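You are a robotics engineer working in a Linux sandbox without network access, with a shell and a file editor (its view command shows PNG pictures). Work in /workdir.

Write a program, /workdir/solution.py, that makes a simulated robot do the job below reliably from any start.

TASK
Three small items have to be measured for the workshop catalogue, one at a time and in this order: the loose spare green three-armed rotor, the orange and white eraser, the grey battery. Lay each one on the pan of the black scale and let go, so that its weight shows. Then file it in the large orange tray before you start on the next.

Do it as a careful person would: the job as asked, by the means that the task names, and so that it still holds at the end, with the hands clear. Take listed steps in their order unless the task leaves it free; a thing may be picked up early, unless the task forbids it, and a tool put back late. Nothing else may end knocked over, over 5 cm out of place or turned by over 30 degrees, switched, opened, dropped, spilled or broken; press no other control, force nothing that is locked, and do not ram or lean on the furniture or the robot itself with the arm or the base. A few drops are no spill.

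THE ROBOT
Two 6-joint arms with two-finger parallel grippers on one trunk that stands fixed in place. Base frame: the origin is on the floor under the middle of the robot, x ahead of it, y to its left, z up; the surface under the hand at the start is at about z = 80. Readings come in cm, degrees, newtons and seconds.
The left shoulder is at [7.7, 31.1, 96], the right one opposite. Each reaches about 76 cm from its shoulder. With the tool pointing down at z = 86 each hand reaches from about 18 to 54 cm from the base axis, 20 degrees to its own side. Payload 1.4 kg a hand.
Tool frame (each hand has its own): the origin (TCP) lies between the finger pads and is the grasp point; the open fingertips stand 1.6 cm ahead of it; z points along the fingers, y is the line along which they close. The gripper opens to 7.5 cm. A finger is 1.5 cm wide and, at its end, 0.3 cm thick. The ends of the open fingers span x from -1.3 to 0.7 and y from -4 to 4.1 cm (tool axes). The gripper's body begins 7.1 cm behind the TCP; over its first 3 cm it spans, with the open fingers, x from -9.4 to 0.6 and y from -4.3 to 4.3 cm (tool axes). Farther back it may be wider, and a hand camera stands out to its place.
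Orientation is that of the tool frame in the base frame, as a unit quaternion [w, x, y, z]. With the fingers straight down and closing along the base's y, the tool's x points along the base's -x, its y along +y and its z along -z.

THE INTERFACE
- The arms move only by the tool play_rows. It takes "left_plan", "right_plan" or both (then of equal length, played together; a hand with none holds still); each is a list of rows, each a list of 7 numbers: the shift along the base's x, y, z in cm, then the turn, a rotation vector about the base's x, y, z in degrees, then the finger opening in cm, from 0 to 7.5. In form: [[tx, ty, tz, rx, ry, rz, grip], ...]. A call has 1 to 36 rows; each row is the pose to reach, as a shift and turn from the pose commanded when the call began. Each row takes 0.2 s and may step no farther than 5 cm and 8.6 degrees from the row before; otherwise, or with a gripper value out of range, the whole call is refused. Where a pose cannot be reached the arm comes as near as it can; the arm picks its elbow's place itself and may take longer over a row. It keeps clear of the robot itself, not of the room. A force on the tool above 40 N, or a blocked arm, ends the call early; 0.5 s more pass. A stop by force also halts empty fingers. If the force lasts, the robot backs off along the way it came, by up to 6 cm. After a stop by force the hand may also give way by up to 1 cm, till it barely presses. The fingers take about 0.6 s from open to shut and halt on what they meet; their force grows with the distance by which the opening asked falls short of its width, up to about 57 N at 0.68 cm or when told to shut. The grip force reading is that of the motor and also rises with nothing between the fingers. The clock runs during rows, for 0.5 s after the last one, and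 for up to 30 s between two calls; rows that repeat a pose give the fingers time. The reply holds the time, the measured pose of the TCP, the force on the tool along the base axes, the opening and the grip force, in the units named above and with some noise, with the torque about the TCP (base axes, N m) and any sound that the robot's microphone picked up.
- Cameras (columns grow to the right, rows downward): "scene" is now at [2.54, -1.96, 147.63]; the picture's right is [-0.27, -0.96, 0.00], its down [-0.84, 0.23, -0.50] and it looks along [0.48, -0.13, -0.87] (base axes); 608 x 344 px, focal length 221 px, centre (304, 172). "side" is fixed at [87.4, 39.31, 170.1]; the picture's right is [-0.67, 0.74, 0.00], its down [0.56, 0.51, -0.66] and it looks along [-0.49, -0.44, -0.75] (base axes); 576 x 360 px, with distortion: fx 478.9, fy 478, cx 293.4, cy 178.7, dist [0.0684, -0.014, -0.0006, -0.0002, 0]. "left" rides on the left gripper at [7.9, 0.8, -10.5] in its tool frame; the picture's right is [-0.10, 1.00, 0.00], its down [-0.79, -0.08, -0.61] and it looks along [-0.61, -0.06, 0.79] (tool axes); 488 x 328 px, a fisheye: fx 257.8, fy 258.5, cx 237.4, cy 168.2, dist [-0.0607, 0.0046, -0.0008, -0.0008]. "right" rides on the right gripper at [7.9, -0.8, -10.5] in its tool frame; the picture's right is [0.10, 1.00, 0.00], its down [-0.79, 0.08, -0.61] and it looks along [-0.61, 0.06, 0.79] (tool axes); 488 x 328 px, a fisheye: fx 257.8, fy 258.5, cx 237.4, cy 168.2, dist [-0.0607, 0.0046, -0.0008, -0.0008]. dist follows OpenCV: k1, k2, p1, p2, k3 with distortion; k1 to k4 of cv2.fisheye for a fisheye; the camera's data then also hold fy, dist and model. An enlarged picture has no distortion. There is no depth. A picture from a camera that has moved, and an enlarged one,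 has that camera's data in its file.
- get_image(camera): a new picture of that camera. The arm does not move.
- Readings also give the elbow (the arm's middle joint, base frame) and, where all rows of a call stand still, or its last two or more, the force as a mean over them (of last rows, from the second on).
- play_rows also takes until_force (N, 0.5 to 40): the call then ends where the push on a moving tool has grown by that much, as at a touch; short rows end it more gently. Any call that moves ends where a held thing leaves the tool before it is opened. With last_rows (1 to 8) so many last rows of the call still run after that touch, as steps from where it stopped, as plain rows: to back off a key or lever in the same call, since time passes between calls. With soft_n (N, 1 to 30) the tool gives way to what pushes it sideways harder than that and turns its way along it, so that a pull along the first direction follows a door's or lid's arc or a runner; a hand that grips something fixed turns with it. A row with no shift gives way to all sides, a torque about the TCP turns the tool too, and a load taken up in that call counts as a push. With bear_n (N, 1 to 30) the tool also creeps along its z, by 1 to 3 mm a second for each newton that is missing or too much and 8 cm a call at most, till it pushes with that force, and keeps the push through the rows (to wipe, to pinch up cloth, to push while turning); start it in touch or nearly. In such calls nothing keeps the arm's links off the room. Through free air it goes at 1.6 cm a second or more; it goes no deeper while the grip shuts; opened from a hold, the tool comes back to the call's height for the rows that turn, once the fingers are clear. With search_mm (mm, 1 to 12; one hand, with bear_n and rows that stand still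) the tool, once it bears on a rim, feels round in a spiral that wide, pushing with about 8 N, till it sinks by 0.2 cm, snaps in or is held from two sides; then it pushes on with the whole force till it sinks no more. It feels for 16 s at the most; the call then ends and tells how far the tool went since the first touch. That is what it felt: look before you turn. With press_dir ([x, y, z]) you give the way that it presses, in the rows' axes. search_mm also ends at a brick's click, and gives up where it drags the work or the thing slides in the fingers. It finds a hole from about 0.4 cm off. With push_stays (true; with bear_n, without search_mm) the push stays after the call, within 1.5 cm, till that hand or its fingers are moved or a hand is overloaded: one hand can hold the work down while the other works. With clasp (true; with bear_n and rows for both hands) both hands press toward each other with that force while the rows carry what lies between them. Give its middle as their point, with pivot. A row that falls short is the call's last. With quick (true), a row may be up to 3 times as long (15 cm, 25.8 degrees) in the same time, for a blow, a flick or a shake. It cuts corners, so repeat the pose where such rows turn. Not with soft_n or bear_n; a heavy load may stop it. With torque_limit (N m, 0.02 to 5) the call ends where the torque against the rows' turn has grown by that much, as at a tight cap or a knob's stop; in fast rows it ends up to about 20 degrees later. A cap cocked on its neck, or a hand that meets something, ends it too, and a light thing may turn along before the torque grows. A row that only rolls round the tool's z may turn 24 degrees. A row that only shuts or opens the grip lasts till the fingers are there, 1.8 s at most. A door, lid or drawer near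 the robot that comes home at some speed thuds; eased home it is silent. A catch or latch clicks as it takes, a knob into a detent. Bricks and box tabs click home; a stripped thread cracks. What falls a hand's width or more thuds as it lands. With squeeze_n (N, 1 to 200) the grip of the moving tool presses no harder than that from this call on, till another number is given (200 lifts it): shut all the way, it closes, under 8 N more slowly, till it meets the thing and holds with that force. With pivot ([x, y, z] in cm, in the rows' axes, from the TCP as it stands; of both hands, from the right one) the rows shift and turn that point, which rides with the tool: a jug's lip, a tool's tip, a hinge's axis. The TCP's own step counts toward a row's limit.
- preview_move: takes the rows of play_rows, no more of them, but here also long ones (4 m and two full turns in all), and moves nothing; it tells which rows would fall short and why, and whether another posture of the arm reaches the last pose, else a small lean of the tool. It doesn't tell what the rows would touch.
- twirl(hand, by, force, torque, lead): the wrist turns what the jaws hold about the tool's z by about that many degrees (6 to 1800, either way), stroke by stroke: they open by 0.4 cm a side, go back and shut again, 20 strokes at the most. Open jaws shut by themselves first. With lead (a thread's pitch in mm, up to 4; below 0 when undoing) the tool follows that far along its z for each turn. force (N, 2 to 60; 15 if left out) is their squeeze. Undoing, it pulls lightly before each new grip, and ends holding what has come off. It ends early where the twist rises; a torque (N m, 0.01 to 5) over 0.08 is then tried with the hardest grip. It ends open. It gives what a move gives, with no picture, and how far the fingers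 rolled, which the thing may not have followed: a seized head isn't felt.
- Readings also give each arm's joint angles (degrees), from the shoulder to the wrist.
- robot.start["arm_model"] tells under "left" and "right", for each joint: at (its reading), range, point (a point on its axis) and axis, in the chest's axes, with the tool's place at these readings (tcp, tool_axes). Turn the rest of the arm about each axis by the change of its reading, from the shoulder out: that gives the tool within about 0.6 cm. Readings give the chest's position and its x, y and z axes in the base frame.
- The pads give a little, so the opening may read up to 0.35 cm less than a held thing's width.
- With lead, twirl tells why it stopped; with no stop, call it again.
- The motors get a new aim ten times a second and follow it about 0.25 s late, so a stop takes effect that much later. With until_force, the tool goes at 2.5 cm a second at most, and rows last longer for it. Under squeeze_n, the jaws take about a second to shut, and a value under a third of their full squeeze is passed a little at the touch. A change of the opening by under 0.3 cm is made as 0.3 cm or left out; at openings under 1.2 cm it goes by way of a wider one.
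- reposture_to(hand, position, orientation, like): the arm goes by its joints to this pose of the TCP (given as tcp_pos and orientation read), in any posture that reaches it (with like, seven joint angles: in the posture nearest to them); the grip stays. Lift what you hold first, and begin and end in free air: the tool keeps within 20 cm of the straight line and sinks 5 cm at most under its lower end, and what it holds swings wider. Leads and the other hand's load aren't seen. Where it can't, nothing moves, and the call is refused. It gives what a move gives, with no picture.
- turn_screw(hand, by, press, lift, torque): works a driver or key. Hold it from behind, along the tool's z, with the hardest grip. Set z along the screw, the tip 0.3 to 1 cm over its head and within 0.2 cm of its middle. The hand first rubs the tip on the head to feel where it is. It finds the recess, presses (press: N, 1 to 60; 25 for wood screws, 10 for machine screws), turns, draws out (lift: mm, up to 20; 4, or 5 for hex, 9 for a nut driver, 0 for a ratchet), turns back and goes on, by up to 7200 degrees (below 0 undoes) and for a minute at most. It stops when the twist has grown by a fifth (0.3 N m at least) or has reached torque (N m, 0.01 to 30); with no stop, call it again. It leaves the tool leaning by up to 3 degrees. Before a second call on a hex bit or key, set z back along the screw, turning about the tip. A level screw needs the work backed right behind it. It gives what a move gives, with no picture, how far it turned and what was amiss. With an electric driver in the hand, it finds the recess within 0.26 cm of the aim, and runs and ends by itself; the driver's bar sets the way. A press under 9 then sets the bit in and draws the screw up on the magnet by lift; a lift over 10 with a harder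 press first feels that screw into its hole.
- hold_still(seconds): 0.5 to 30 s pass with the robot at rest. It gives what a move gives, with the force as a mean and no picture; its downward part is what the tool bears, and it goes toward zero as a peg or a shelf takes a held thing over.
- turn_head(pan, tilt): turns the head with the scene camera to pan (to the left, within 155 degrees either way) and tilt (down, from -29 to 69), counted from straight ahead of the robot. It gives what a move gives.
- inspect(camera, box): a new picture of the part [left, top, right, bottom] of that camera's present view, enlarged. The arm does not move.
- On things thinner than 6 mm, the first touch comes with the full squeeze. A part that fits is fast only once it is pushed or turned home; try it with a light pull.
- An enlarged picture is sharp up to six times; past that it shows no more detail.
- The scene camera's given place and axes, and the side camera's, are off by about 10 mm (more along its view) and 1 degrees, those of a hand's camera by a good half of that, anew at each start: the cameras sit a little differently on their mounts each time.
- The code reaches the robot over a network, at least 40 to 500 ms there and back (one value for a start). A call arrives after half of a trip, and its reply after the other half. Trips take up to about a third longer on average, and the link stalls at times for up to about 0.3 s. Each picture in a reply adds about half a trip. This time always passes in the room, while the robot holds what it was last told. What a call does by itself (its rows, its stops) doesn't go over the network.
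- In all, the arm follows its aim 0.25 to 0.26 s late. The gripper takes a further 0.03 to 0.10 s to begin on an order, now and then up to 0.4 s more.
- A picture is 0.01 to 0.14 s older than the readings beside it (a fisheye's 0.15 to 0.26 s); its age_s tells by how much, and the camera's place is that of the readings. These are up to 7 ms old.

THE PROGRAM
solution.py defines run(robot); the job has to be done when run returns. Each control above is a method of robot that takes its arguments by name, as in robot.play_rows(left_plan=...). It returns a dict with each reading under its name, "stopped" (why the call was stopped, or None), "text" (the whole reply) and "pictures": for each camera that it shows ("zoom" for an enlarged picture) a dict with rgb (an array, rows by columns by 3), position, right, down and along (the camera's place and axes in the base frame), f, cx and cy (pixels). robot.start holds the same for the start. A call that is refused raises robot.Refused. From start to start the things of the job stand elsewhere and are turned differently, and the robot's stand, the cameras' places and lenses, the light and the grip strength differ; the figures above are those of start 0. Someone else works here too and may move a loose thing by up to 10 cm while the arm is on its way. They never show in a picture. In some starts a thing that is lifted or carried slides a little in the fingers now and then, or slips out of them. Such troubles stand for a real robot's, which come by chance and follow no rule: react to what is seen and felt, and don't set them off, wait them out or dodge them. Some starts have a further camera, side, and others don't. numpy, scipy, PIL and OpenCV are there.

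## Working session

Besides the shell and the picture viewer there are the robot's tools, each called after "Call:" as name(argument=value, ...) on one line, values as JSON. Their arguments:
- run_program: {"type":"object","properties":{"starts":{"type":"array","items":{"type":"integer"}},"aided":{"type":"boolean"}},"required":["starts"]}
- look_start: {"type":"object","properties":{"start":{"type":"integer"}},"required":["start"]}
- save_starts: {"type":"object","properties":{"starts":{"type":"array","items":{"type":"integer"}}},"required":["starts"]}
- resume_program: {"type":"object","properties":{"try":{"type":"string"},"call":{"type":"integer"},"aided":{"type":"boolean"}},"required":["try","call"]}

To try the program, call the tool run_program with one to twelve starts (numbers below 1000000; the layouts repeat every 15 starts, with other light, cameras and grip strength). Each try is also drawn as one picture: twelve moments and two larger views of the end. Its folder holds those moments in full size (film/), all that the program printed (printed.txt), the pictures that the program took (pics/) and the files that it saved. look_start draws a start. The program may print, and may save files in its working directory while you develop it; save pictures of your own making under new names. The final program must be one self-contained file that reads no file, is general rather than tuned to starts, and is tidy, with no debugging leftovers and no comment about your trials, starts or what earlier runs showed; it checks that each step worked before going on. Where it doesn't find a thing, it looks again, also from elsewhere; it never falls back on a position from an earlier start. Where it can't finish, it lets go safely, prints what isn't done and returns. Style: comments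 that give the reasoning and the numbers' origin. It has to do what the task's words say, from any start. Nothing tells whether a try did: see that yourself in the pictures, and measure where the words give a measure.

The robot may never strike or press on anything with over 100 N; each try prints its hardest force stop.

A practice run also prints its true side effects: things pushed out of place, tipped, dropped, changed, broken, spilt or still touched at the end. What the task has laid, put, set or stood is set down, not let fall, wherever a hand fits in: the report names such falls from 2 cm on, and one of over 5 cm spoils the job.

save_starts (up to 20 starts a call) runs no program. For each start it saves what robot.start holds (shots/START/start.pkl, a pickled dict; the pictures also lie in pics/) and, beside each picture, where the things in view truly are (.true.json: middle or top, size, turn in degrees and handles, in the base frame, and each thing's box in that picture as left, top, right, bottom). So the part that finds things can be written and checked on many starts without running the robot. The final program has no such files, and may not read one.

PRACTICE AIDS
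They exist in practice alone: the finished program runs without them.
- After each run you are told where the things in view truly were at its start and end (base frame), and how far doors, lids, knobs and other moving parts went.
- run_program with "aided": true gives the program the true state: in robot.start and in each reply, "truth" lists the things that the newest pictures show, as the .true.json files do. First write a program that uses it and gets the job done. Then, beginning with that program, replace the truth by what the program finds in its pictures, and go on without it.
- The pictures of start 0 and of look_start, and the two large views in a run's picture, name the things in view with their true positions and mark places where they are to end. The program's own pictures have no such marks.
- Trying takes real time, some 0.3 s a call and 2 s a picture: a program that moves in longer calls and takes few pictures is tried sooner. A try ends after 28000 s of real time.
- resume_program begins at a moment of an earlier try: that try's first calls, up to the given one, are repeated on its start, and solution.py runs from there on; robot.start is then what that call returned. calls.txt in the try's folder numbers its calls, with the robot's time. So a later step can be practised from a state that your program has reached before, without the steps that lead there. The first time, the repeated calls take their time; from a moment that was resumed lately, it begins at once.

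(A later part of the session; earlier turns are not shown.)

View /workdir/v/scenes0.png

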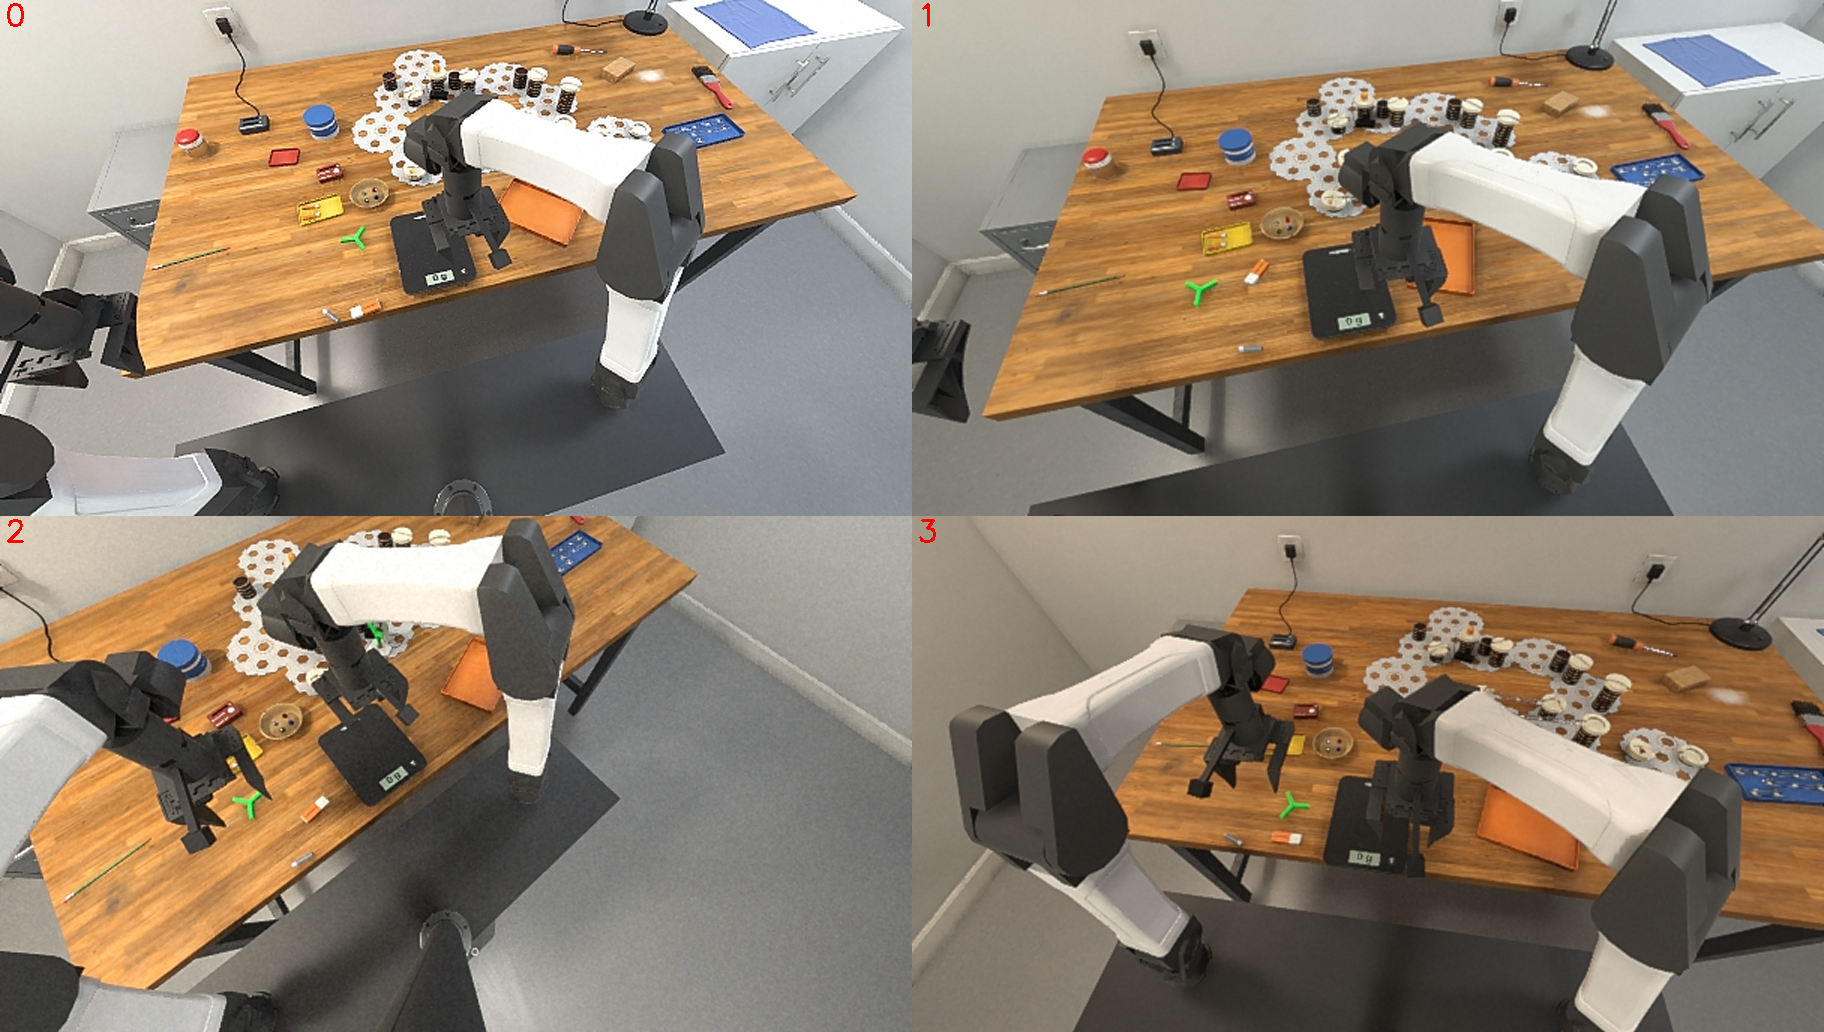

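View /workdir/v/scenes1.png

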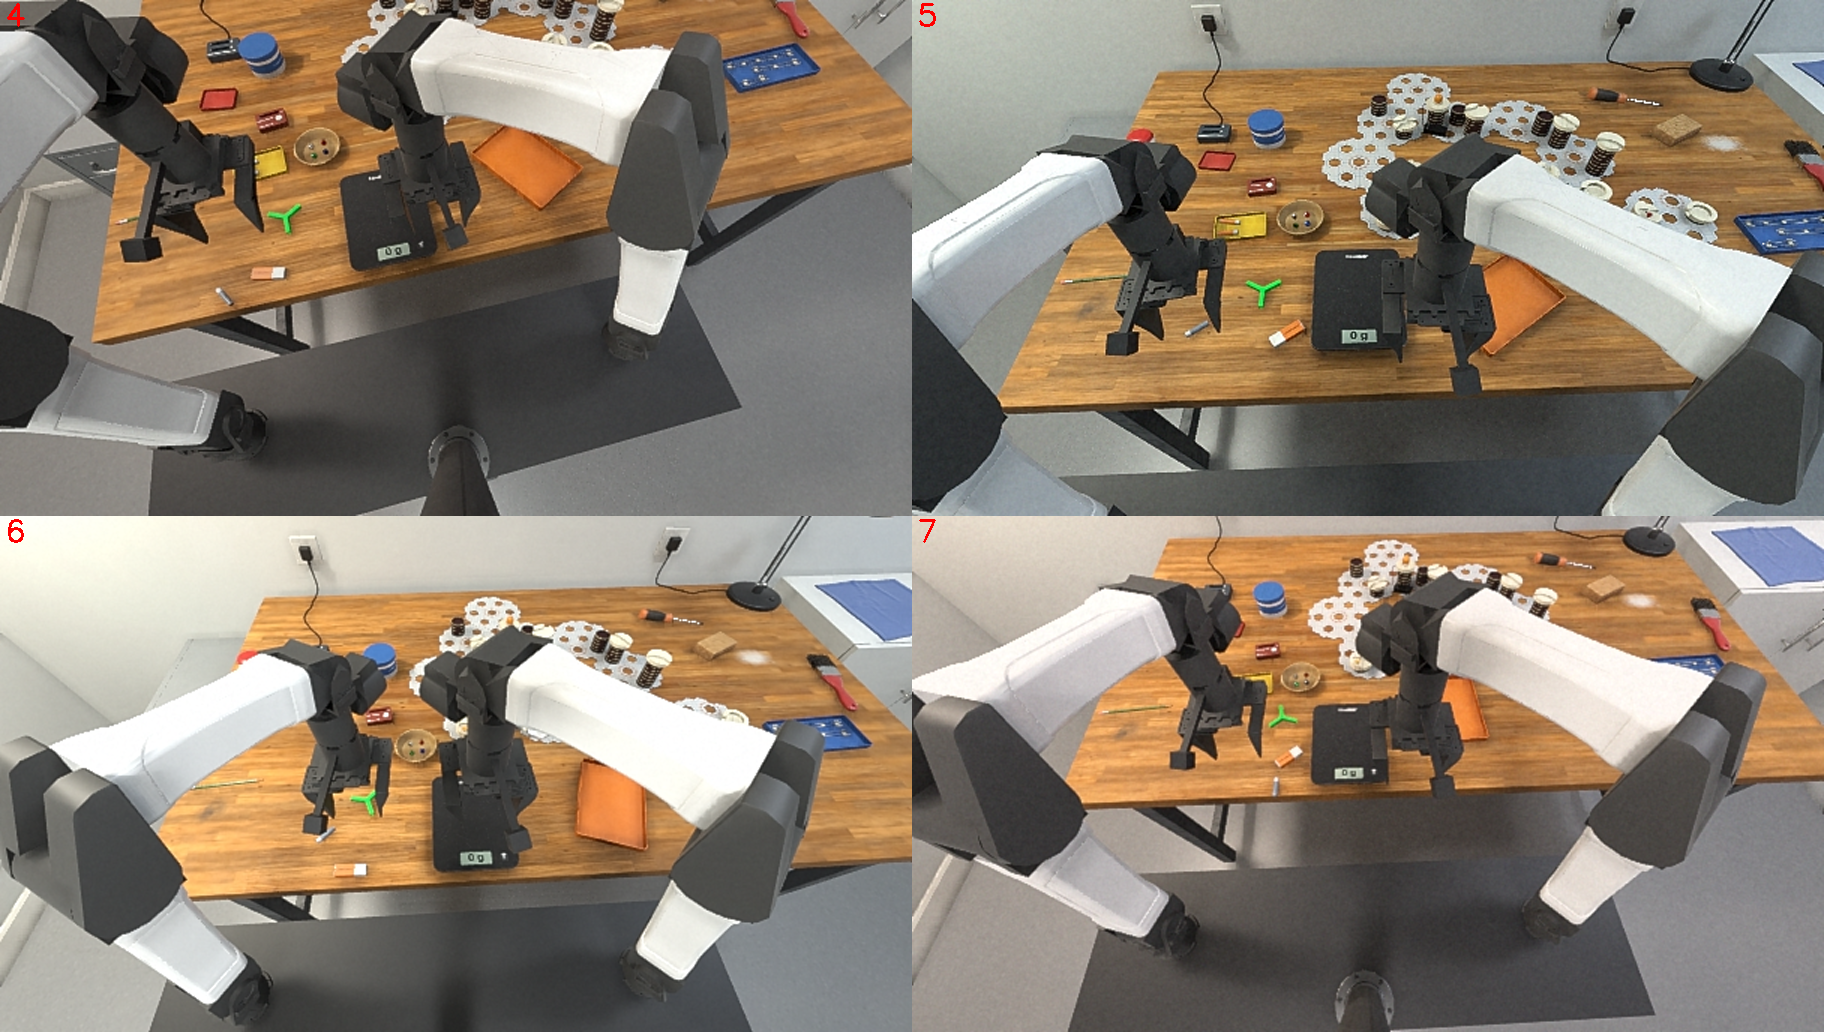

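View /workdir/v/scenes2.png

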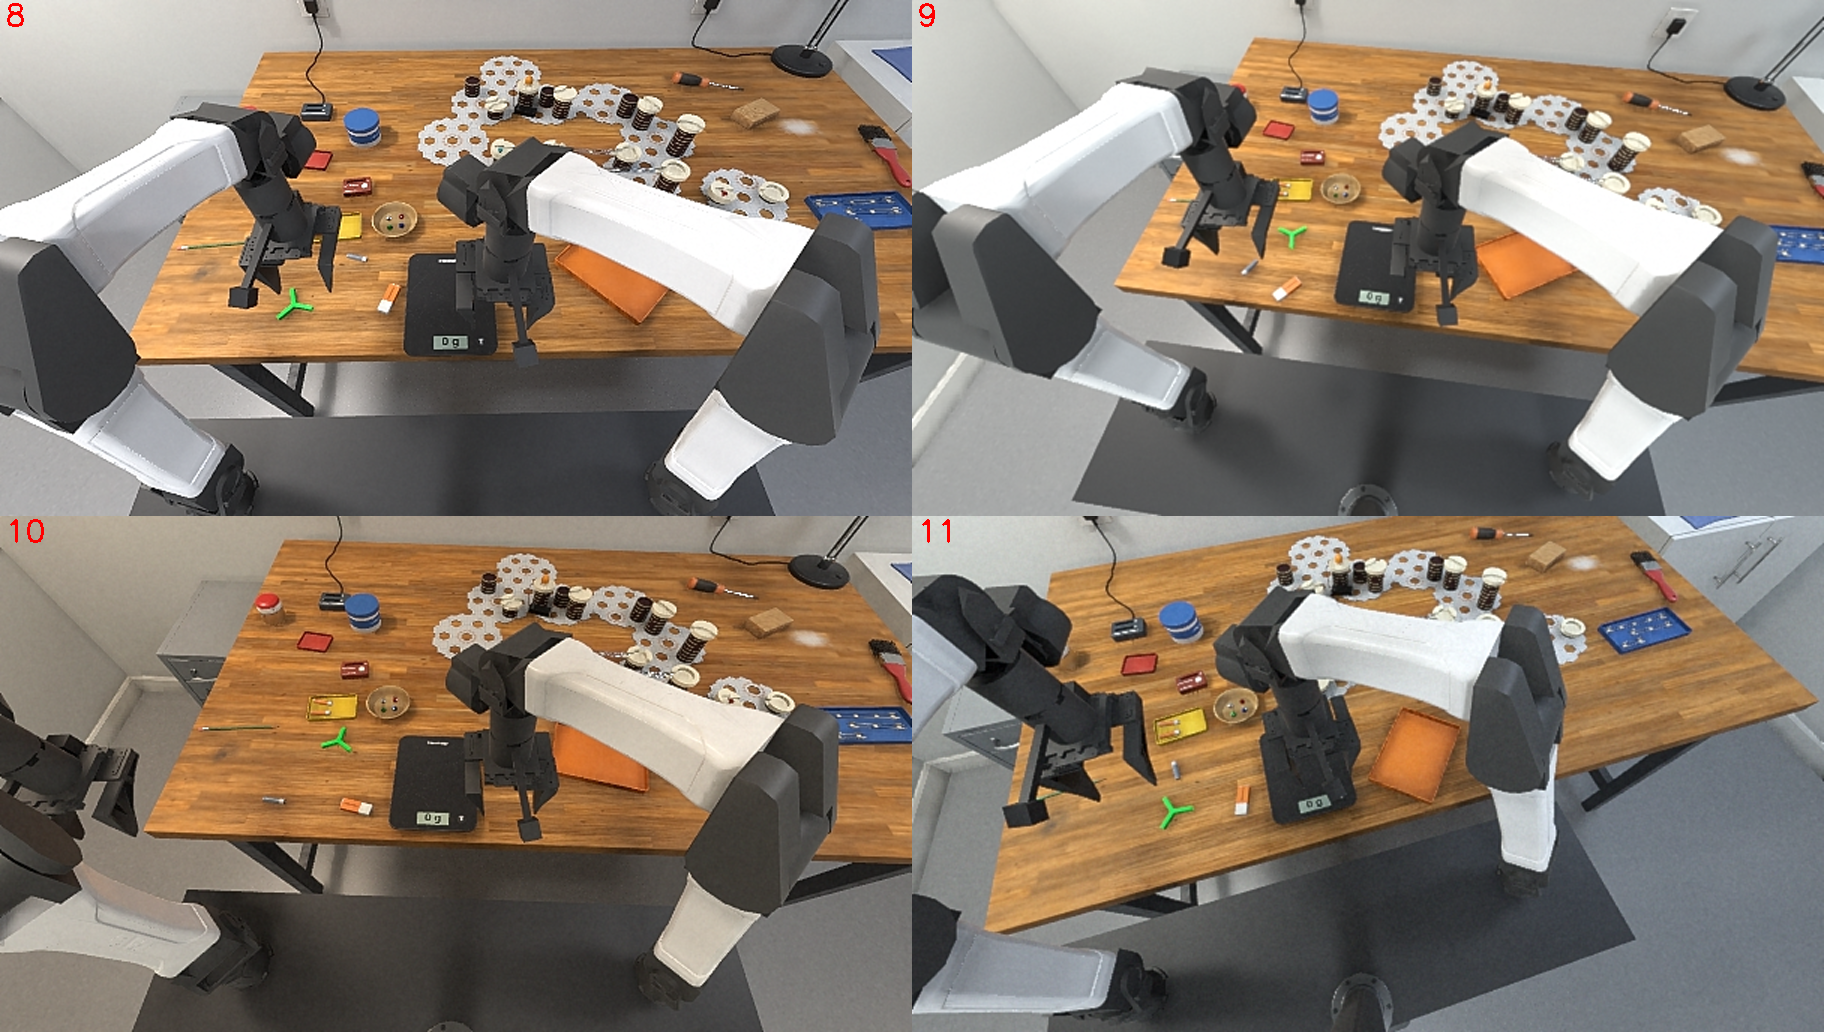

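View /workdir/v/scenes3.png

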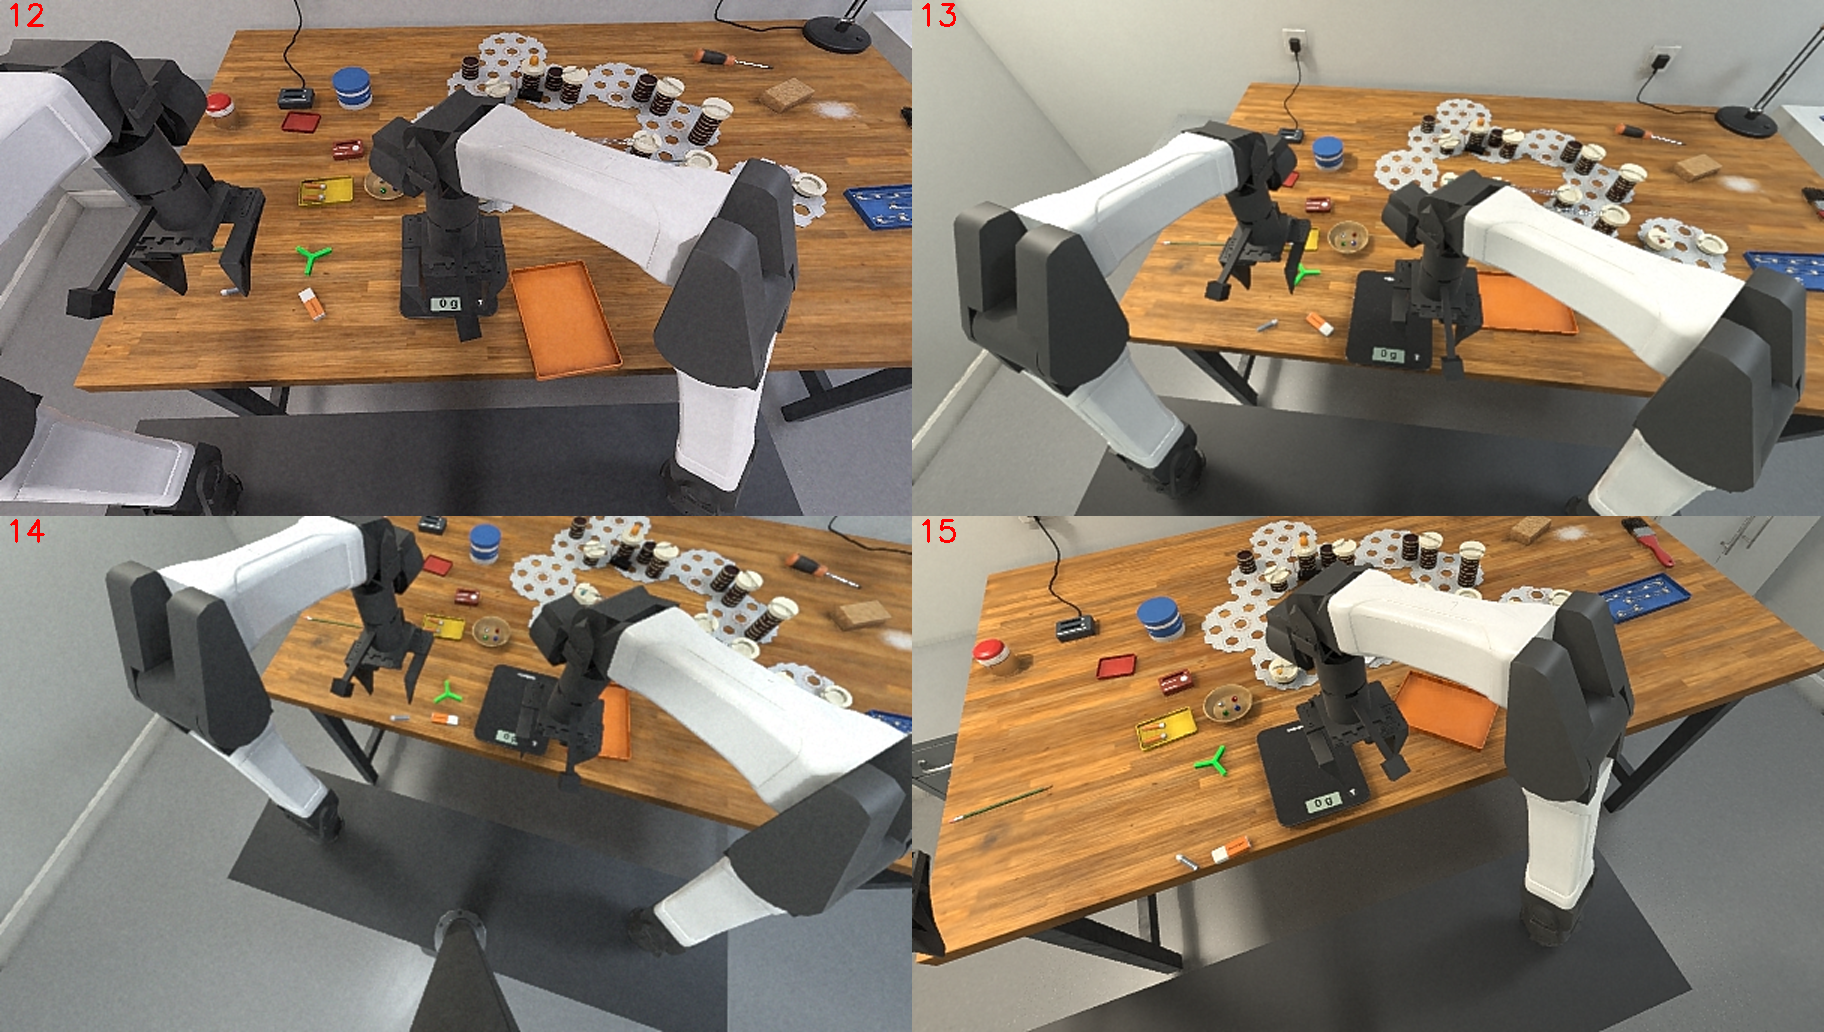

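```bash
cd /workdir; cat > kin.py <<'E'
import numpy as np, pickle
from scipy.spatial.transform import Rotation as Rot
from scipy.optimize import least_squares
class Arm:
    def __init__(s,start,hand):
        m=start['arm_model'][hand]
        s.at=np.array(m['at']);s.rng=np.array(m['range']);s.pt=np.array(m['point']);s.ax=np.array(m['axis'])
        s.tcp=np.array(m['tcp']);s.R0=np.array(m['tool_axes']).T
        s.cp=np.array(start['chest position']);s.cR=np.array(start['chest axes']).T
        s.idx=[0,1,3,4,5,6]
    def fk(s,q):
        R=np.eye(3);t=np.zeros(3)
        for j in s.idx:
            a=s.ax[j]/np.linalg.norm(s.ax[j])
            Rj=Rot.from_rotvec(a*np.radians(q[j]-s.at[j])).as_matrix()
            t=t+R@(s.pt[j]-Rj@s.pt[j]);R=R@Rj
        return s.cp+s.cR@(R@s.tcp+t), s.cR@R@s.R0
    def ik(s,p,R,q0=None,margin=0):
        q=np.array(s.at if q0 is None else q0,float)
        lo=s.rng[s.idx,0]+margin;hi=s.rng[s.idx,1]-margin
        def f(x):
            q[s.idx]=x;pp,RR=s.fk(q)
            return np.r_[pp-p,20*Rot.from_matrix(RR@R.T).as_rotvec()]
        r=least_squares(f,np.clip(q[s.idx],lo+1e-3,hi-1e-3),bounds=(lo,hi),xtol=1e-5,ftol=1e-6)
        q[s.idx]=r.x
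        return q.copy(),np.linalg.norm(r.fun)
DOWN=np.diag([-1.,1,-1])
def ori(yaw,pitch=0):
    # yaw about base z; pitch>0: fingers lean away from the camera (forward)
    return Rot.from_euler('z',yaw,degrees=True).as_matrix()@Rot.from_euler('y',-pitch,degrees=True).as_matrix()@DOWN
if __name__=='__main__':
    st=pickle.load(open('shots/0/start.pkl','rb'))
    L=Arm(st,'left');Rr=Arm(st,'right')
    np.set_printoptions(precision=1,suppress=True,linewidth=200)
    for A,name,pts in [(L,'L',[(53.2,11.9),(47.3,-6.1),(44,-2),(37.3,-10.7),(24.7,13.8),(29.4,33),(35,36.5),(50,25),(60,15)]),(Rr,'R',[(47.3,-6.1),(44,-2),(47.3,1.8),(42.3,4.7),(54.9,-23.8),(32,-19),(49.5,-35)])]:
      for xy in pts:
        print(name,xy)
        for pitch in (0,10,20):
          for z in (81.8,90):
            ok=''
            for yaw in range(-180,181,15):
                q,e=A.ik(np.array([*xy,z]),ori(yaw,pitch),margin=2)
                ok+='#' if e<0.1 else ('|' if yaw==0 else '.')
            print('   ',pitch,z,ok)
E
python3 kin.py
```

```text
L (53.2, 11.9)
    0 81.8 ...####.....|..####......
    0 90 ...#........|.....#......
    10 81.8 ...################......
    10 90 ............|............
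    20 81.8 ....##############.......
    20 90 ......##########.........
L (47.3, -6.1)
    0 81.8 ............|............
    0 90 ............|............
    10 81.8 ............|............
    10 90 ............|............
    20 81.8 ......########...........
    20 90 ............|............
L (44, -2)
    0 81.8 ..#####.....|#####.......
    0 90 ..##........|...##.......
    10 81.8 ..################.......
    10 90 .....##########..........
    20 81.8 ..###############........
    20 90 ....############.........
L (37.3, -10.7)
    0 81.8 .###........|.###........
    0 90 ............|............
    10 81.8 .################........
    10 90 ............|............
    20 81.8 ..##############.........
    20 90 ....##########...........
L (24.7, 13.8)
    0 81.8 .#################.......
    0 90 .#################.......
    10 81.8 ..################.......
    10 90 ..################.......
    20 81.8 ..###############........
    20 90 ..###############........
L (29.4, 33)
    0 81.8 .....################....
    0 90 .....################....
    10 81.8 .....################....
    10 90 .....################....
    20 81.8 ......##############.....
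    20 90 ......##############.....
L (35, 36.5)
    0 81.8 .....#################...
    0 90 .....#################...
    10 81.8 .....################....
    10 90 .....################....
    20 81.8 ......###############....
    20 90 ......###############....
L (50, 25)
    0 81.8 ....################.....
    0 90 ....################.....
    10 81.8 ....################.....
    10 90 ....################.....
    20 81.8 .....###############.....
    20 90 .....###############.....
L (60, 15)
    0 81.8 ............|............
    0 90 ............|............
    10 81.8 ............|............
    10 90 ............|............
    20 81.8 .........#####...........
    20 90 ............|............
R (47.3, -6.1)
    0 81.8 ......#################..
    0 90 ......####..|......####..
    10 81.8 .......###############...
    10 90 .......###############...
    20 81.8 .......###############...
    20 90 ........#############....
R (44, -2)
    0 81.8 .......################..
    0 90 .......####.|......####..
    10 81.8 .......################..
    10 90 .......################..
    20 81.8 .......###############...
    20 90 ........##############...
R (47.3, 1.8)
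    0 81.8 .......##...|........##..
    0 90 ............|............
    10 81.8 .......################..
    10 90 ............|............
    20 81.8 .........############....
    20 90 ...........########......
R (42.3, 4.7)
    0 81.8 .......#####|......####..
    0 90 .......##...|.........#..
    10 81.8 ........###############..
    10 90 ............|............
    20 81.8 ........###############..
    20 90 ..........###########....
R (54.9, -23.8)
    0 81.8 .....#####..|...#####....
    0 90 .....##.....|......##....
    10 81.8 .....################....
    10 90 .......############......
    20 81.8 .....################....
    20 90 .......############......
R (32, -19)
    0 81.8 ......################...
    0 90 ......################...
    10 81.8 ......################...
    10 90 ......################...
    20 81.8 .......###############...
    20 90 .......###############...
R (49.5, -35)
    0 81.8 ....################.....
    0 90 ....################.....
    10 81.8 ....################.....
    10 90 ....################.....
    20 81.8 .....###############.....
    20 90 .....###############.....
```

```bash
cd /workdir; cat > solution.py <<'E'
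import numpy as np, pickle, time
from scipy.spatial.transform import Rotation as Rot
DOWN=np.diag([-1.,1,-1])
def ori(yaw,pitch=0):
    return Rot.from_euler('z',yaw,degrees=True).as_matrix()@Rot.from_euler('y',-pitch,degrees=True).as_matrix()@DOWN
def pose(r,h):
    w,x,y,z=r[h+'_orientation']
    return np.array(r[h+'_tcp_pos']),Rot.from_quat([x,y,z,w]).as_matrix()
def run(robot):
    log=[]
    st={'r':robot.start}
    def rec(tag,r):
        log.append((tag,r)); print('---',tag,list(r.get('pictures',{})),'\n',r['text'])
        if 'left_tcp_pos' in r: st['r']=r
        return r
    def move(goals,tag,**kw):
        d={}
        n=1
        for h,(p,R,g) in goals.items():
            p0,R0=pose(st['r'],h)
            dp=np.array(p)-p0; dr=Rot.from_matrix(R@R0.T).as_rotvec(degrees=True)
            d[h]=(dp,dr,g); n=max(n,int(np.linalg.norm(dp)/3)+1,int(np.linalg.norm(dr)/7)+1)
        plans={h+'_plan':[[*map(float,dp*(i+1)/n),*map(float,dr*(i+1)/n),g] for i in range(n)] for h,(dp,dr,g) in d.items()}
        return rec(tag,robot.play_rows(**plans,**kw))
    print([k for k in dir(robot) if not k.startswith('_')])
    print(robot.start.keys())
    T={t['name']:t for t in robot.start['truth'] if 'centre' in t} if isinstance(robot.start['truth'],list) else print(robot.start['truth'])
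    move({'left':([22,50,100],ori(10),7.5),'right':([22,-50,100],ori(-10),7.5)},'park')
    rec('head',robot.turn_head(pan=0,tilt=60))
    r=rec('img',robot.get_image(camera='scene'))
    P=r['pictures']['scene']
    def proj(p):
        d=np.array(p)-P['position']; return P['cx']+P['f']*(d@P['right'])/(d@P['along']),P['cy']+P['f']*(d@P['down'])/(d@P['along'])
    for name,w in [('spare printed rotor without magnets',50),('eraser',50),('grey battery',50),('bench scale',70),('orange block tray',70)]:
        u,v=proj(T[name]['centre'])
        rec('zoom '+name,robot.inspect(camera='scene',box=[int(u-w),int(v-w*.57),int(u+w),int(v+w*.57)]))
    e=T['eraser']
    x,y=e['centre'][:2]
    yaw=(e['yaw']+30+90)%180-90-30
    move({'left':([x,y,95],ori(yaw,10),4.5)},'over')
    move({'left':([x,y,88],ori(yaw,10),4.5)},'over2')
    rec('zoomhand',robot.inspect(camera='left',box=[140,80,340,240]))
    rec('still',robot.hold_still(seconds=0.5))
    move({'left':([x,y,84.5],ori(yaw,10),4.5)},'over3')
    rec('touch',robot.play_rows(left_plan=[[0,0,-0.25*(i+1),0,0,0,4.5] for i in range(18)],until_force=6))
    rec('still',robot.hold_still(seconds=0.5))
    rec('shut',robot.play_rows(left_plan=[[0,0,0,0,0,0,0]],squeeze_n=20))
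    rec('lift',robot.play_rows(left_plan=[[0,0,i+1,0,0,0,0] for i in range(5)]))
    rec('prev',robot.preview_move(left_plan=[[30,0,0,0,0,0,0]]))
    pickle.dump(log,open('log.pkl','wb'))
E
```

```text
(no output)
```

Call:
run_program(starts=[0], aided=true)

```text
start 0: the program ran to its end; ended at 24 s after 18 calls; force stops 0; side effects: eraser is still touched; picture: runs/002_start0/film.png
truly, at the start (base frame, cm): spare printed rotor without magnets middle [53.2, 11.9, 80.5], turned -97.0 degrees; bench scale pan top [47.3, -6.1, 81.8], turned -90.0 degrees; orange block tray top [49.5, -35.0, 80.2], turned -133.0 degrees; eraser middle [34.3, 11.1, 80.6], turned 98.0 degrees; grey battery middle [34.7, 18.5, 80.5], turned 41.0 degrees; bench scale tare button middle [36.9, -11.6, 81.9], slid to -0.0 (shut 0.0, open 0.2); bench scale middle [45.5, -6.1, 80.9], turned -90.0 degrees; orange block tray middle [49.5, -35.0, 80.8], turned -133.0 degrees; pencil middle [57.8, 49.5, 80.4], turned -85.0 degrees; yellow release key middle [68.6, -6.1, 83.8], slid to -0.0 (shut 0.0, open 0.5); blue ball middle [64.3, 4.4, 81.1], turned -90.0 degrees; green ball middle [63.8, 6.9, 81.1], turned -90.0 degrees; start tile middle [70.0, -7.0, 82.5], turned -90.0 degrees; medium rail middle [70.0, -16.0, 81.8], turned -90.0 degrees; wooden ball dish middle [65.5, 5.9, 81.1], turned -90.0 degrees; riser block middle [70.0, -7.0, 80.6], turned -150.0 degrees
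truly, at the end (base frame, cm): spare printed rotor without magnets middle [53.2, 11.9, 80.5], turned -97.0 degrees; bench scale pan top [47.3, -6.1, 81.8], turned -90.0 degrees; orange block tray top [49.5, -35.0, 80.2], turned -133.0 degrees; eraser middle [34.1, 11.2, 84.7], turned 97.0 degrees; grey battery middle [34.7, 18.5, 80.5], turned 41.0 degrees; bench scale middle [45.5, -6.1, 80.9], turned -90.0 degrees; bench scale tare button middle [36.9, -11.6, 81.9], slid to -0.0 (shut 0.0, open 0.2); green ball middle [63.8, 6.9, 81.1], turned -90.0 degrees; orange battery middle [62.7, 21.2, 80.7], turned -86.0 degrees; blue ball middle [64.3, 4.4, 81.1], turned -90.0 degrees; yellow battery tray middle [64.5, 18.9, 80.5], turned -84.0 degrees; wooden ball dish middle [65.5, 5.9, 81.1], turned -90.0 degrees; silver ball middle [66.4, 7.3, 81.1], turned -90.0 degrees; orange battery middle [65.8, 21.2, 80.7], turned -98.0 degrees; red ball middle [66.9, 4.6, 81.1], turned -90.0 degrees; orange block tray middle [49.5, -35.0, 80.8], turned -133.0 degrees
truly, parts that move: bench scale tare button slides from 0 (shut) to 2 (open) mm: -0 at the start, -0 to -0 on the way, -0 at the end; yellow release key slides from 0 (shut) to 5 (open) mm: -0 at the start, -0 to -0 on the way, -0 at the end
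t_gripper_width: 4.5
left_grip_force: 0.0
left_joint angles: [35.9, 25.2, 0.0, 111.6, 36.4, 82.9, -45.7]
left_elbow: [16.7, 22.22, 119.91]
right_tcp_pos: [21.93, -49.66, 100.22]
right_orientation: [0.001, 0.089, 0.996, -0.004]
right_wrist_force: [0.0, 0.6, -0.7]
right_mean force: [0.06, 0.31, 0.17]
right_torque: [0.02, 0.0, -0.01]
right_gripper_width: 7.5
right_grip_force: 0.0
right_joint angles: [-45.1, 3.2, 0.0, 96.2, 80.2, 90.2, -34.9]
right_elbow: [8.52, -32.51, 122.4]
chest position: [-0.01, -0.01, 95.99]
chest axes: [[1.0, 0.0, 0.0], [0.0, 1.0, 0.0], [0.0, 0.0, 1.0]]
head pan, tilt: [0.0, 59.9]
--- shut [] 
 time: 21.9
left_tcp_pos: [33.99, 10.8, 81.69]
left_orientation: [0.059, 0.653, 0.753, -0.061]
left_wrist_force: [1.1, -2.1, 0.8]
left_mean force: [-0.26, -0.48, 0.97]
left_torque: [0.04, -0.06, 0.03]
left_gripper_width: 2.15
left_grip_force: 16.2
left_joint angles: [36.0, 25.1, 0.0, 111.6, 37.1, 82.4, -45.5]
left_elbow: [16.7, 22.22, 119.91]
right_tcp_pos: [21.93, -49.66, 100.22]
right_orientation: [0.001, 0.089, 0.996, -0.004]
right_wrist_force: [-0.9, -0.5, 0.0]
right_mean force: [-0.03, 0.16, -0.25]
right_torque: [-0.04, 0.03, -0.02]
right_gripper_width: 7.5
right_grip_force: 0.1
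right_joint angles: [-45.1, 3.2, 0.0, 96.2, 80.2, 90.2, -34.9]
right_elbow: [8.52, -32.51, 122.4]
left joints allow a turn about the tool's z of: [70.0, -170.0]
chest position: [-0.01, -0.01, 95.99]
chest axes: [[1.0, 0.0, 0.0], [0.0, 1.0, 0.0], [0.0, 0.0, 1.0]]
head pan, tilt: [0.0, 59.9]
--- lift [] 
 time: 23.6
left_tcp_pos: [34.02, 10.96, 85.86]
left_orientation: [0.054, 0.653, 0.753, -0.062]
left_wrist_force: [-0.6, 0.2, -3.2]
left_torque: [-0.08, 0.02, 0.0]
left_gripper_width: 2.15
left_grip_force: 16.1
left_joint angles: [35.8, 21.1, 0.0, 106.7, 46.7, 82.4, -45.8]
left_elbow: [15.4, 23.3, 120.59]
right_tcp_pos: [21.93, -49.66, 100.22]
right_orientation: [0.001, 0.089, 0.996, -0.004]
right_wrist_force: [0.6, 0.8, -0.6]
right_torque: [-0.01, 0.0, 0.0]
right_gripper_width: 7.5
right_grip_force: 0.0
right_joint angles: [-45.1, 3.2, 0.0, 96.2, 80.2, 90.2, -34.9]
right_elbow: [8.52, -32.51, 122.4]
left joints allow a turn about the tool's z of: [70.0, -170.0]
chest position: [-0.01, -0.01, 95.99]
chest axes: [[1.0, 0.0, 0.0], [0.0, 1.0, 0.0], [0.0, 0.0, 1.0]]
head pan, tilt: [0.0, 59.9]
--- prev [] 
 left hand would fall short: row 1 (row 1: joint 4 at its end (1 is at the shoulder); short by 10.8 cm and 0.0 degrees; no clear posture reaches the last pose from here)
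```

```bash
cd /workdir; ls runs runs/002_start0 runs/002_start0/pics; cat runs/002_start0/calls.txt | cut -c1-200; grep -E "^---|time|left_tcp|left_ori|left_wrist|left_mean|stopped|Stopped|allow" runs/002_start0/printed.txt | cut -c1-220; head -5 runs/002_start0/printed.txt | cut -c1-1200
```

```text
runs:
002_start0

runs/002_start0:
calls.txt
film
film.png
log.pkl
pics
printed.txt
solution.py

runs/002_start0/pics:
000_left.json
000_left.png
000_right.json
000_right.png
000_scene.json
000_scene.png
000_side.json
000_side.png
003_scene.json
003_scene.png
004_zoom.json
004_zoom.png
005_zoom.json
005_zoom.png
006_zoom.json
006_zoom.png
007_zoom.json
007_zoom.png
008_zoom.json
008_zoom.png
012_zoom.json
012_zoom.png
1 3.5 s play_rows
2 4.8 s turn_head
3 5.0 s get_image
4 5.3 s inspect
5 5.7 s inspect
6 5.9 s inspect
7 6.2 s inspect
8 6.5 s inspect
9 10.2 s play_rows
10 11.5 s play_rows
11 11.7 s inspect
12 13.0 s hold_still
13 14.1 s play_rows
14 17.8 s play_rows
15 19.0 s hold_still
16 21.9 s play_rows
17 23.6 s play_rows
18 24.0 s preview_move
dict_keys(['stopped', 'text', 'time', 'left_tcp_pos', 'left_orientation', 'left_wrist_force', 'left_torque', 'left_gripper_width', 'left_grip_force', 'left_joint angles', 'left_elbow', 'right_tcp_pos', 'right_orientation
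--- park [] 
 time: 3.5
left_tcp_pos: [21.96, 50.02, 99.8]
left_orientation: [-0.006, -0.085, 0.996, 0.0]
left_wrist_force: [0.1, -1.4, -2.3]
left joints allow a turn about the tool's z of: [80.0, -160.0]
right joints allow a turn about the tool's z of: [160.0, -80.0]
--- head [] 
 time: 4.8
left_tcp_pos: [21.97, 50.02, 99.81]
left_orientation: [-0.005, -0.085, 0.996, 0.0]
left_wrist_force: [-0.1, -1.5, -2.1]
--- img ['scene'] 
--- zoom spare printed rotor without magnets ['zoom'] 
 6.04 times; it has an f, cx and cy of its own
--- zoom eraser ['zoom'] 
 6.04 times; it has an f, cx and cy of its own
--- zoom grey battery ['zoom'] 
 6.04 times; it has an f, cx and cy of its own
--- zoom bench scale ['zoom'] 
 4.30 times; it has an f, cx and cy of its own
--- zoom orange block tray ['zoom'] 
 4.30 times; it has an f, cx and cy of its own
--- over [] 
 time: 10.2
left_tcp_pos: [34.36, 11.62, 95.37]
left_orientation: [0.069, 0.65, 0.755, -0.059]
left_wrist_force: [-6.5, 4.4, -2.6]
left joints allow a turn about the tool's z of: [70.0, -170.0]
--- over2 [] 
 time: 11.5
left_tcp_pos: [34.27, 10.78, 88.38]
left_orientation: [0.071, 0.655, 0.75, -0.059]
left_wrist_force: [0.4, 0.6, 1.0]
left joints allow a turn about the tool's z of: [70.0, -170.0]
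--- zoomhand ['zoom'] 
 2.17 times; it has an f, cx and cy of its own
--- still [] 
 time: 13.0
left_tcp_pos: [34.26, 10.79, 88.37]
left_orientation: [0.071, 0.655, 0.75, -0.059]
left_wrist_force: [0.6, 0.6, 1.2]
left_mean force: [0.22, 0.37, 1.65]
--- over3 [] 
 time: 14.1
left_tcp_pos: [34.26, 10.88, 84.39]
left_orientation: [0.066, 0.654, 0.751, -0.058]
left_wrist_force: [-0.9, 0.4, 2.9]
left joints allow a turn about the tool's z of: [70.0, -170.0]
--- touch [] 
 time: 17.8
left_tcp_pos: [34.3, 10.74, 81.62]
left_orientation: [0.063, 0.655, 0.751, -0.056]
left_wrist_force: [-2.5, 1.3, 0.7]
left joints allow a turn about the tool's z of: [70.0, -170.0]
stopped in row 15 (left hand): the force on the tool changed by as much as was asked; the commanded pose now lies on the row's line, as far along as the tool got
--- still [] 
 time: 19.0
left_tcp_pos: [34.33, 10.81, 81.62]
left_orientation: [0.064, 0.654, 0.752, -0.057]
left_wrist_force: [-0.9, 0.2, 0.5]
left_mean force: [-0.68, -0.1, 0.09]
--- shut [] 
 time: 21.9
left_tcp_pos: [33.99, 10.8, 81.69]
left_orientation: [0.059, 0.653, 0.753, -0.061]
left_wrist_force: [1.1, -2.1, 0.8]
left_mean force: [-0.26, -0.48, 0.97]
left joints allow a turn about the tool's z of: [70.0, -170.0]
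--- lift [] 
 time: 23.6
left_tcp_pos: [34.02, 10.96, 85.86]
left_orientation: [0.054, 0.653, 0.753, -0.062]
left_wrist_force: [-0.6, 0.2, -3.2]
left joints allow a turn about the tool's z of: [70.0, -170.0]
--- prev [] 
['Refused', 'start']
dict_keys(['stopped', 'text', 'time', 'left_tcp_pos', 'left_orientation', 'left_wrist_force', 'left_torque', 'left_gripper_width', 'left_grip_force', 'left_joint angles', 'left_elbow', 'right_tcp_pos', 'right_orientation', 'right_wrist_force', 'right_torque', 'right_gripper_width', 'right_grip_force', 'right_joint angles', 'right_elbow', 'chest position', 'chest axes', 'head pan, tilt', 'truth', 'pictures', 'arm_model'])
--- park [] 
 time: 3.5
left_tcp_pos: [21.96, 50.02, 99.8]
```

View /workdir/runs/002_start0/film.png

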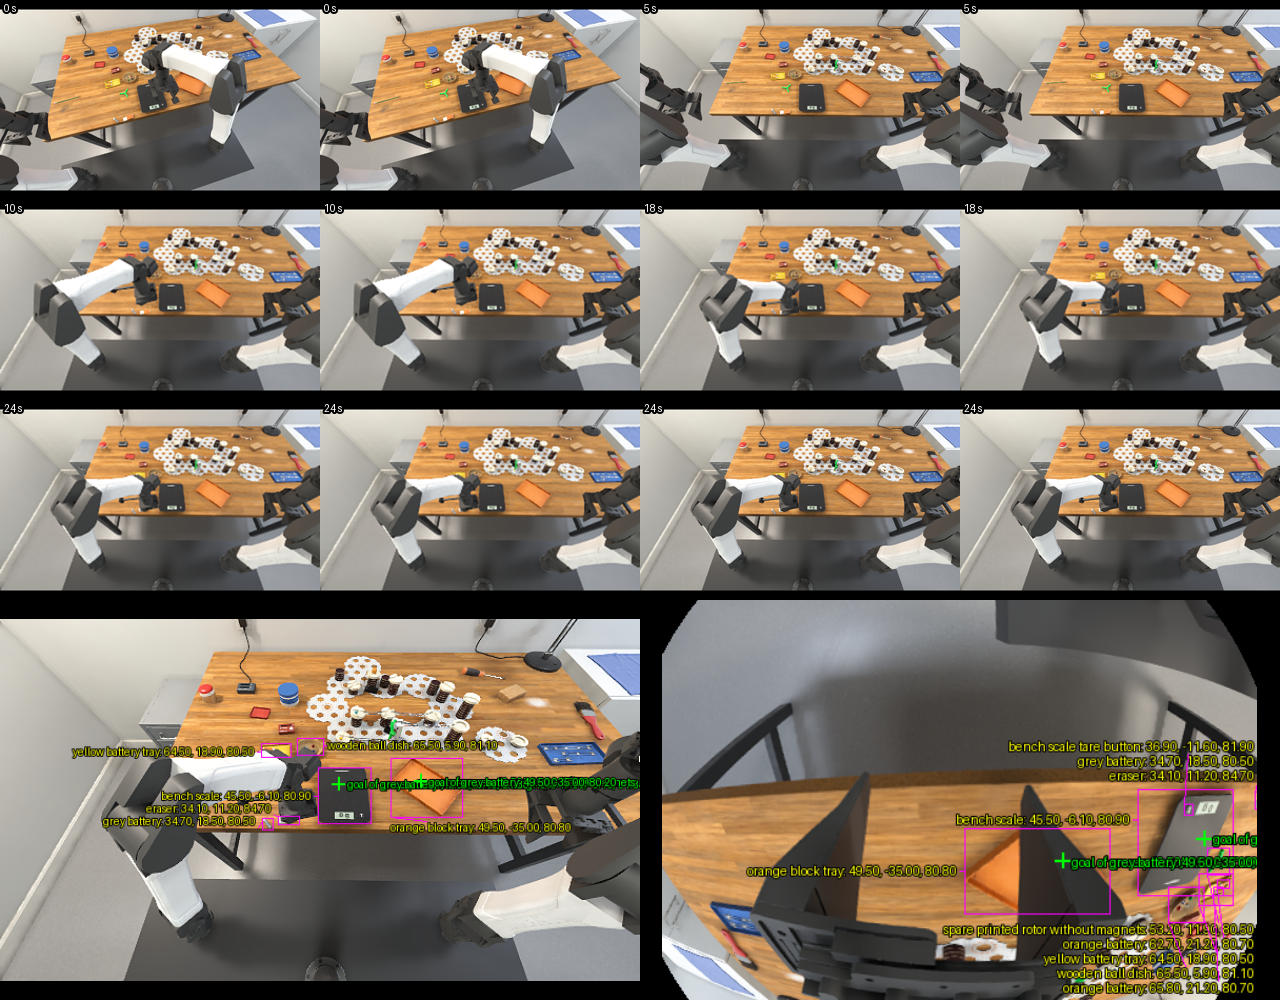

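```bash
cd /workdir; cat > mont.py <<'E'
import sys,cv2,numpy as np,os
def mont(files,out,cols=3,w=600,labels=None):
    ims=[]
    for i,f in enumerate(files):
        im=cv2.imread(f) if isinstance(f,str) else f
        s=w/im.shape[1]; im=cv2.resize(im,None,fx=s,fy=s,interpolation=cv2.INTER_AREA if s<1 else cv2.INTER_CUBIC)
        lab=labels[i] if labels else (os.path.basename(f) if isinstance(f,str) else str(i))
        cv2.putText(im,lab,(4,16),0,0.5,(255,255,0),1)
        ims.append(im)
    h=max(i.shape[0] for i in ims)
    ims=[cv2.copyMakeBorder(i,0,h-i.shape[0]+2,0,w-i.shape[1]+2,0) for i in ims]
    while len(ims)%cols: ims.append(np.zeros_like(ims[0]))
    cv2.imwrite(out,np.vstack([np.hstack(ims[i:i+cols]) for i in range(0,len(ims),cols)]))
if __name__=='__main__':
    mont(sys.argv[4:],sys.argv[1],int(sys.argv[2]),int(sys.argv[3]))
E
P=runs/002_start0/pics; python3 mont.py v/a.png 3 608 $P/003_scene.png $P/00[4-8]_zoom.png $P/012_zoom.png $P/000_left.png $P/000_right.png; cat $P/004_zoom.json; echo; cat $P/012_zoom.json; python3 -c "
import cv2
for n in ['004','012']: print(cv2.imread('$P/'+n+'_zoom.png').shape)"; grep -A3 'zoom eraser' runs/002_start0/printed.txt; ls runs/002_start0/film
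```

```text
{"position": [2.83, 0.01, 147.65], "right": [0.0007, -1.0, 0.0], "down": [-0.8653, -0.0006, -0.5012], "along": [0.5012, 0.0003, -0.8653], "f": 1331.5, "cx": 497.1, "cy": 331.9, "age_s": 0.041}
{"position": [33.71, 20.53, 97.28], "right": [0.9989, 0.0407, 0.0221], "down": [0.0105, -0.6643, 0.7474], "along": [0.0451, -0.7464, -0.6641], "f": 560.5, "cx": 236.6, "cy": 265.5, "age_s": 0.208}(344, 608, 3)
(488, 488, 3)
--- zoom eraser ['zoom'] 
 6.04 times; it has an f, cx and cy of its own
--- zoom grey battery ['zoom'] 
 6.04 times; it has an f, cx and cy of its own
00_0s.png
01_0s.png
02_5s.png
03_5s.png
04_10s.png
05_10s.png
06_18s.png
07_18s.png
08_24s.png
09_24s.png
10_24s.png
11_24s.png
```

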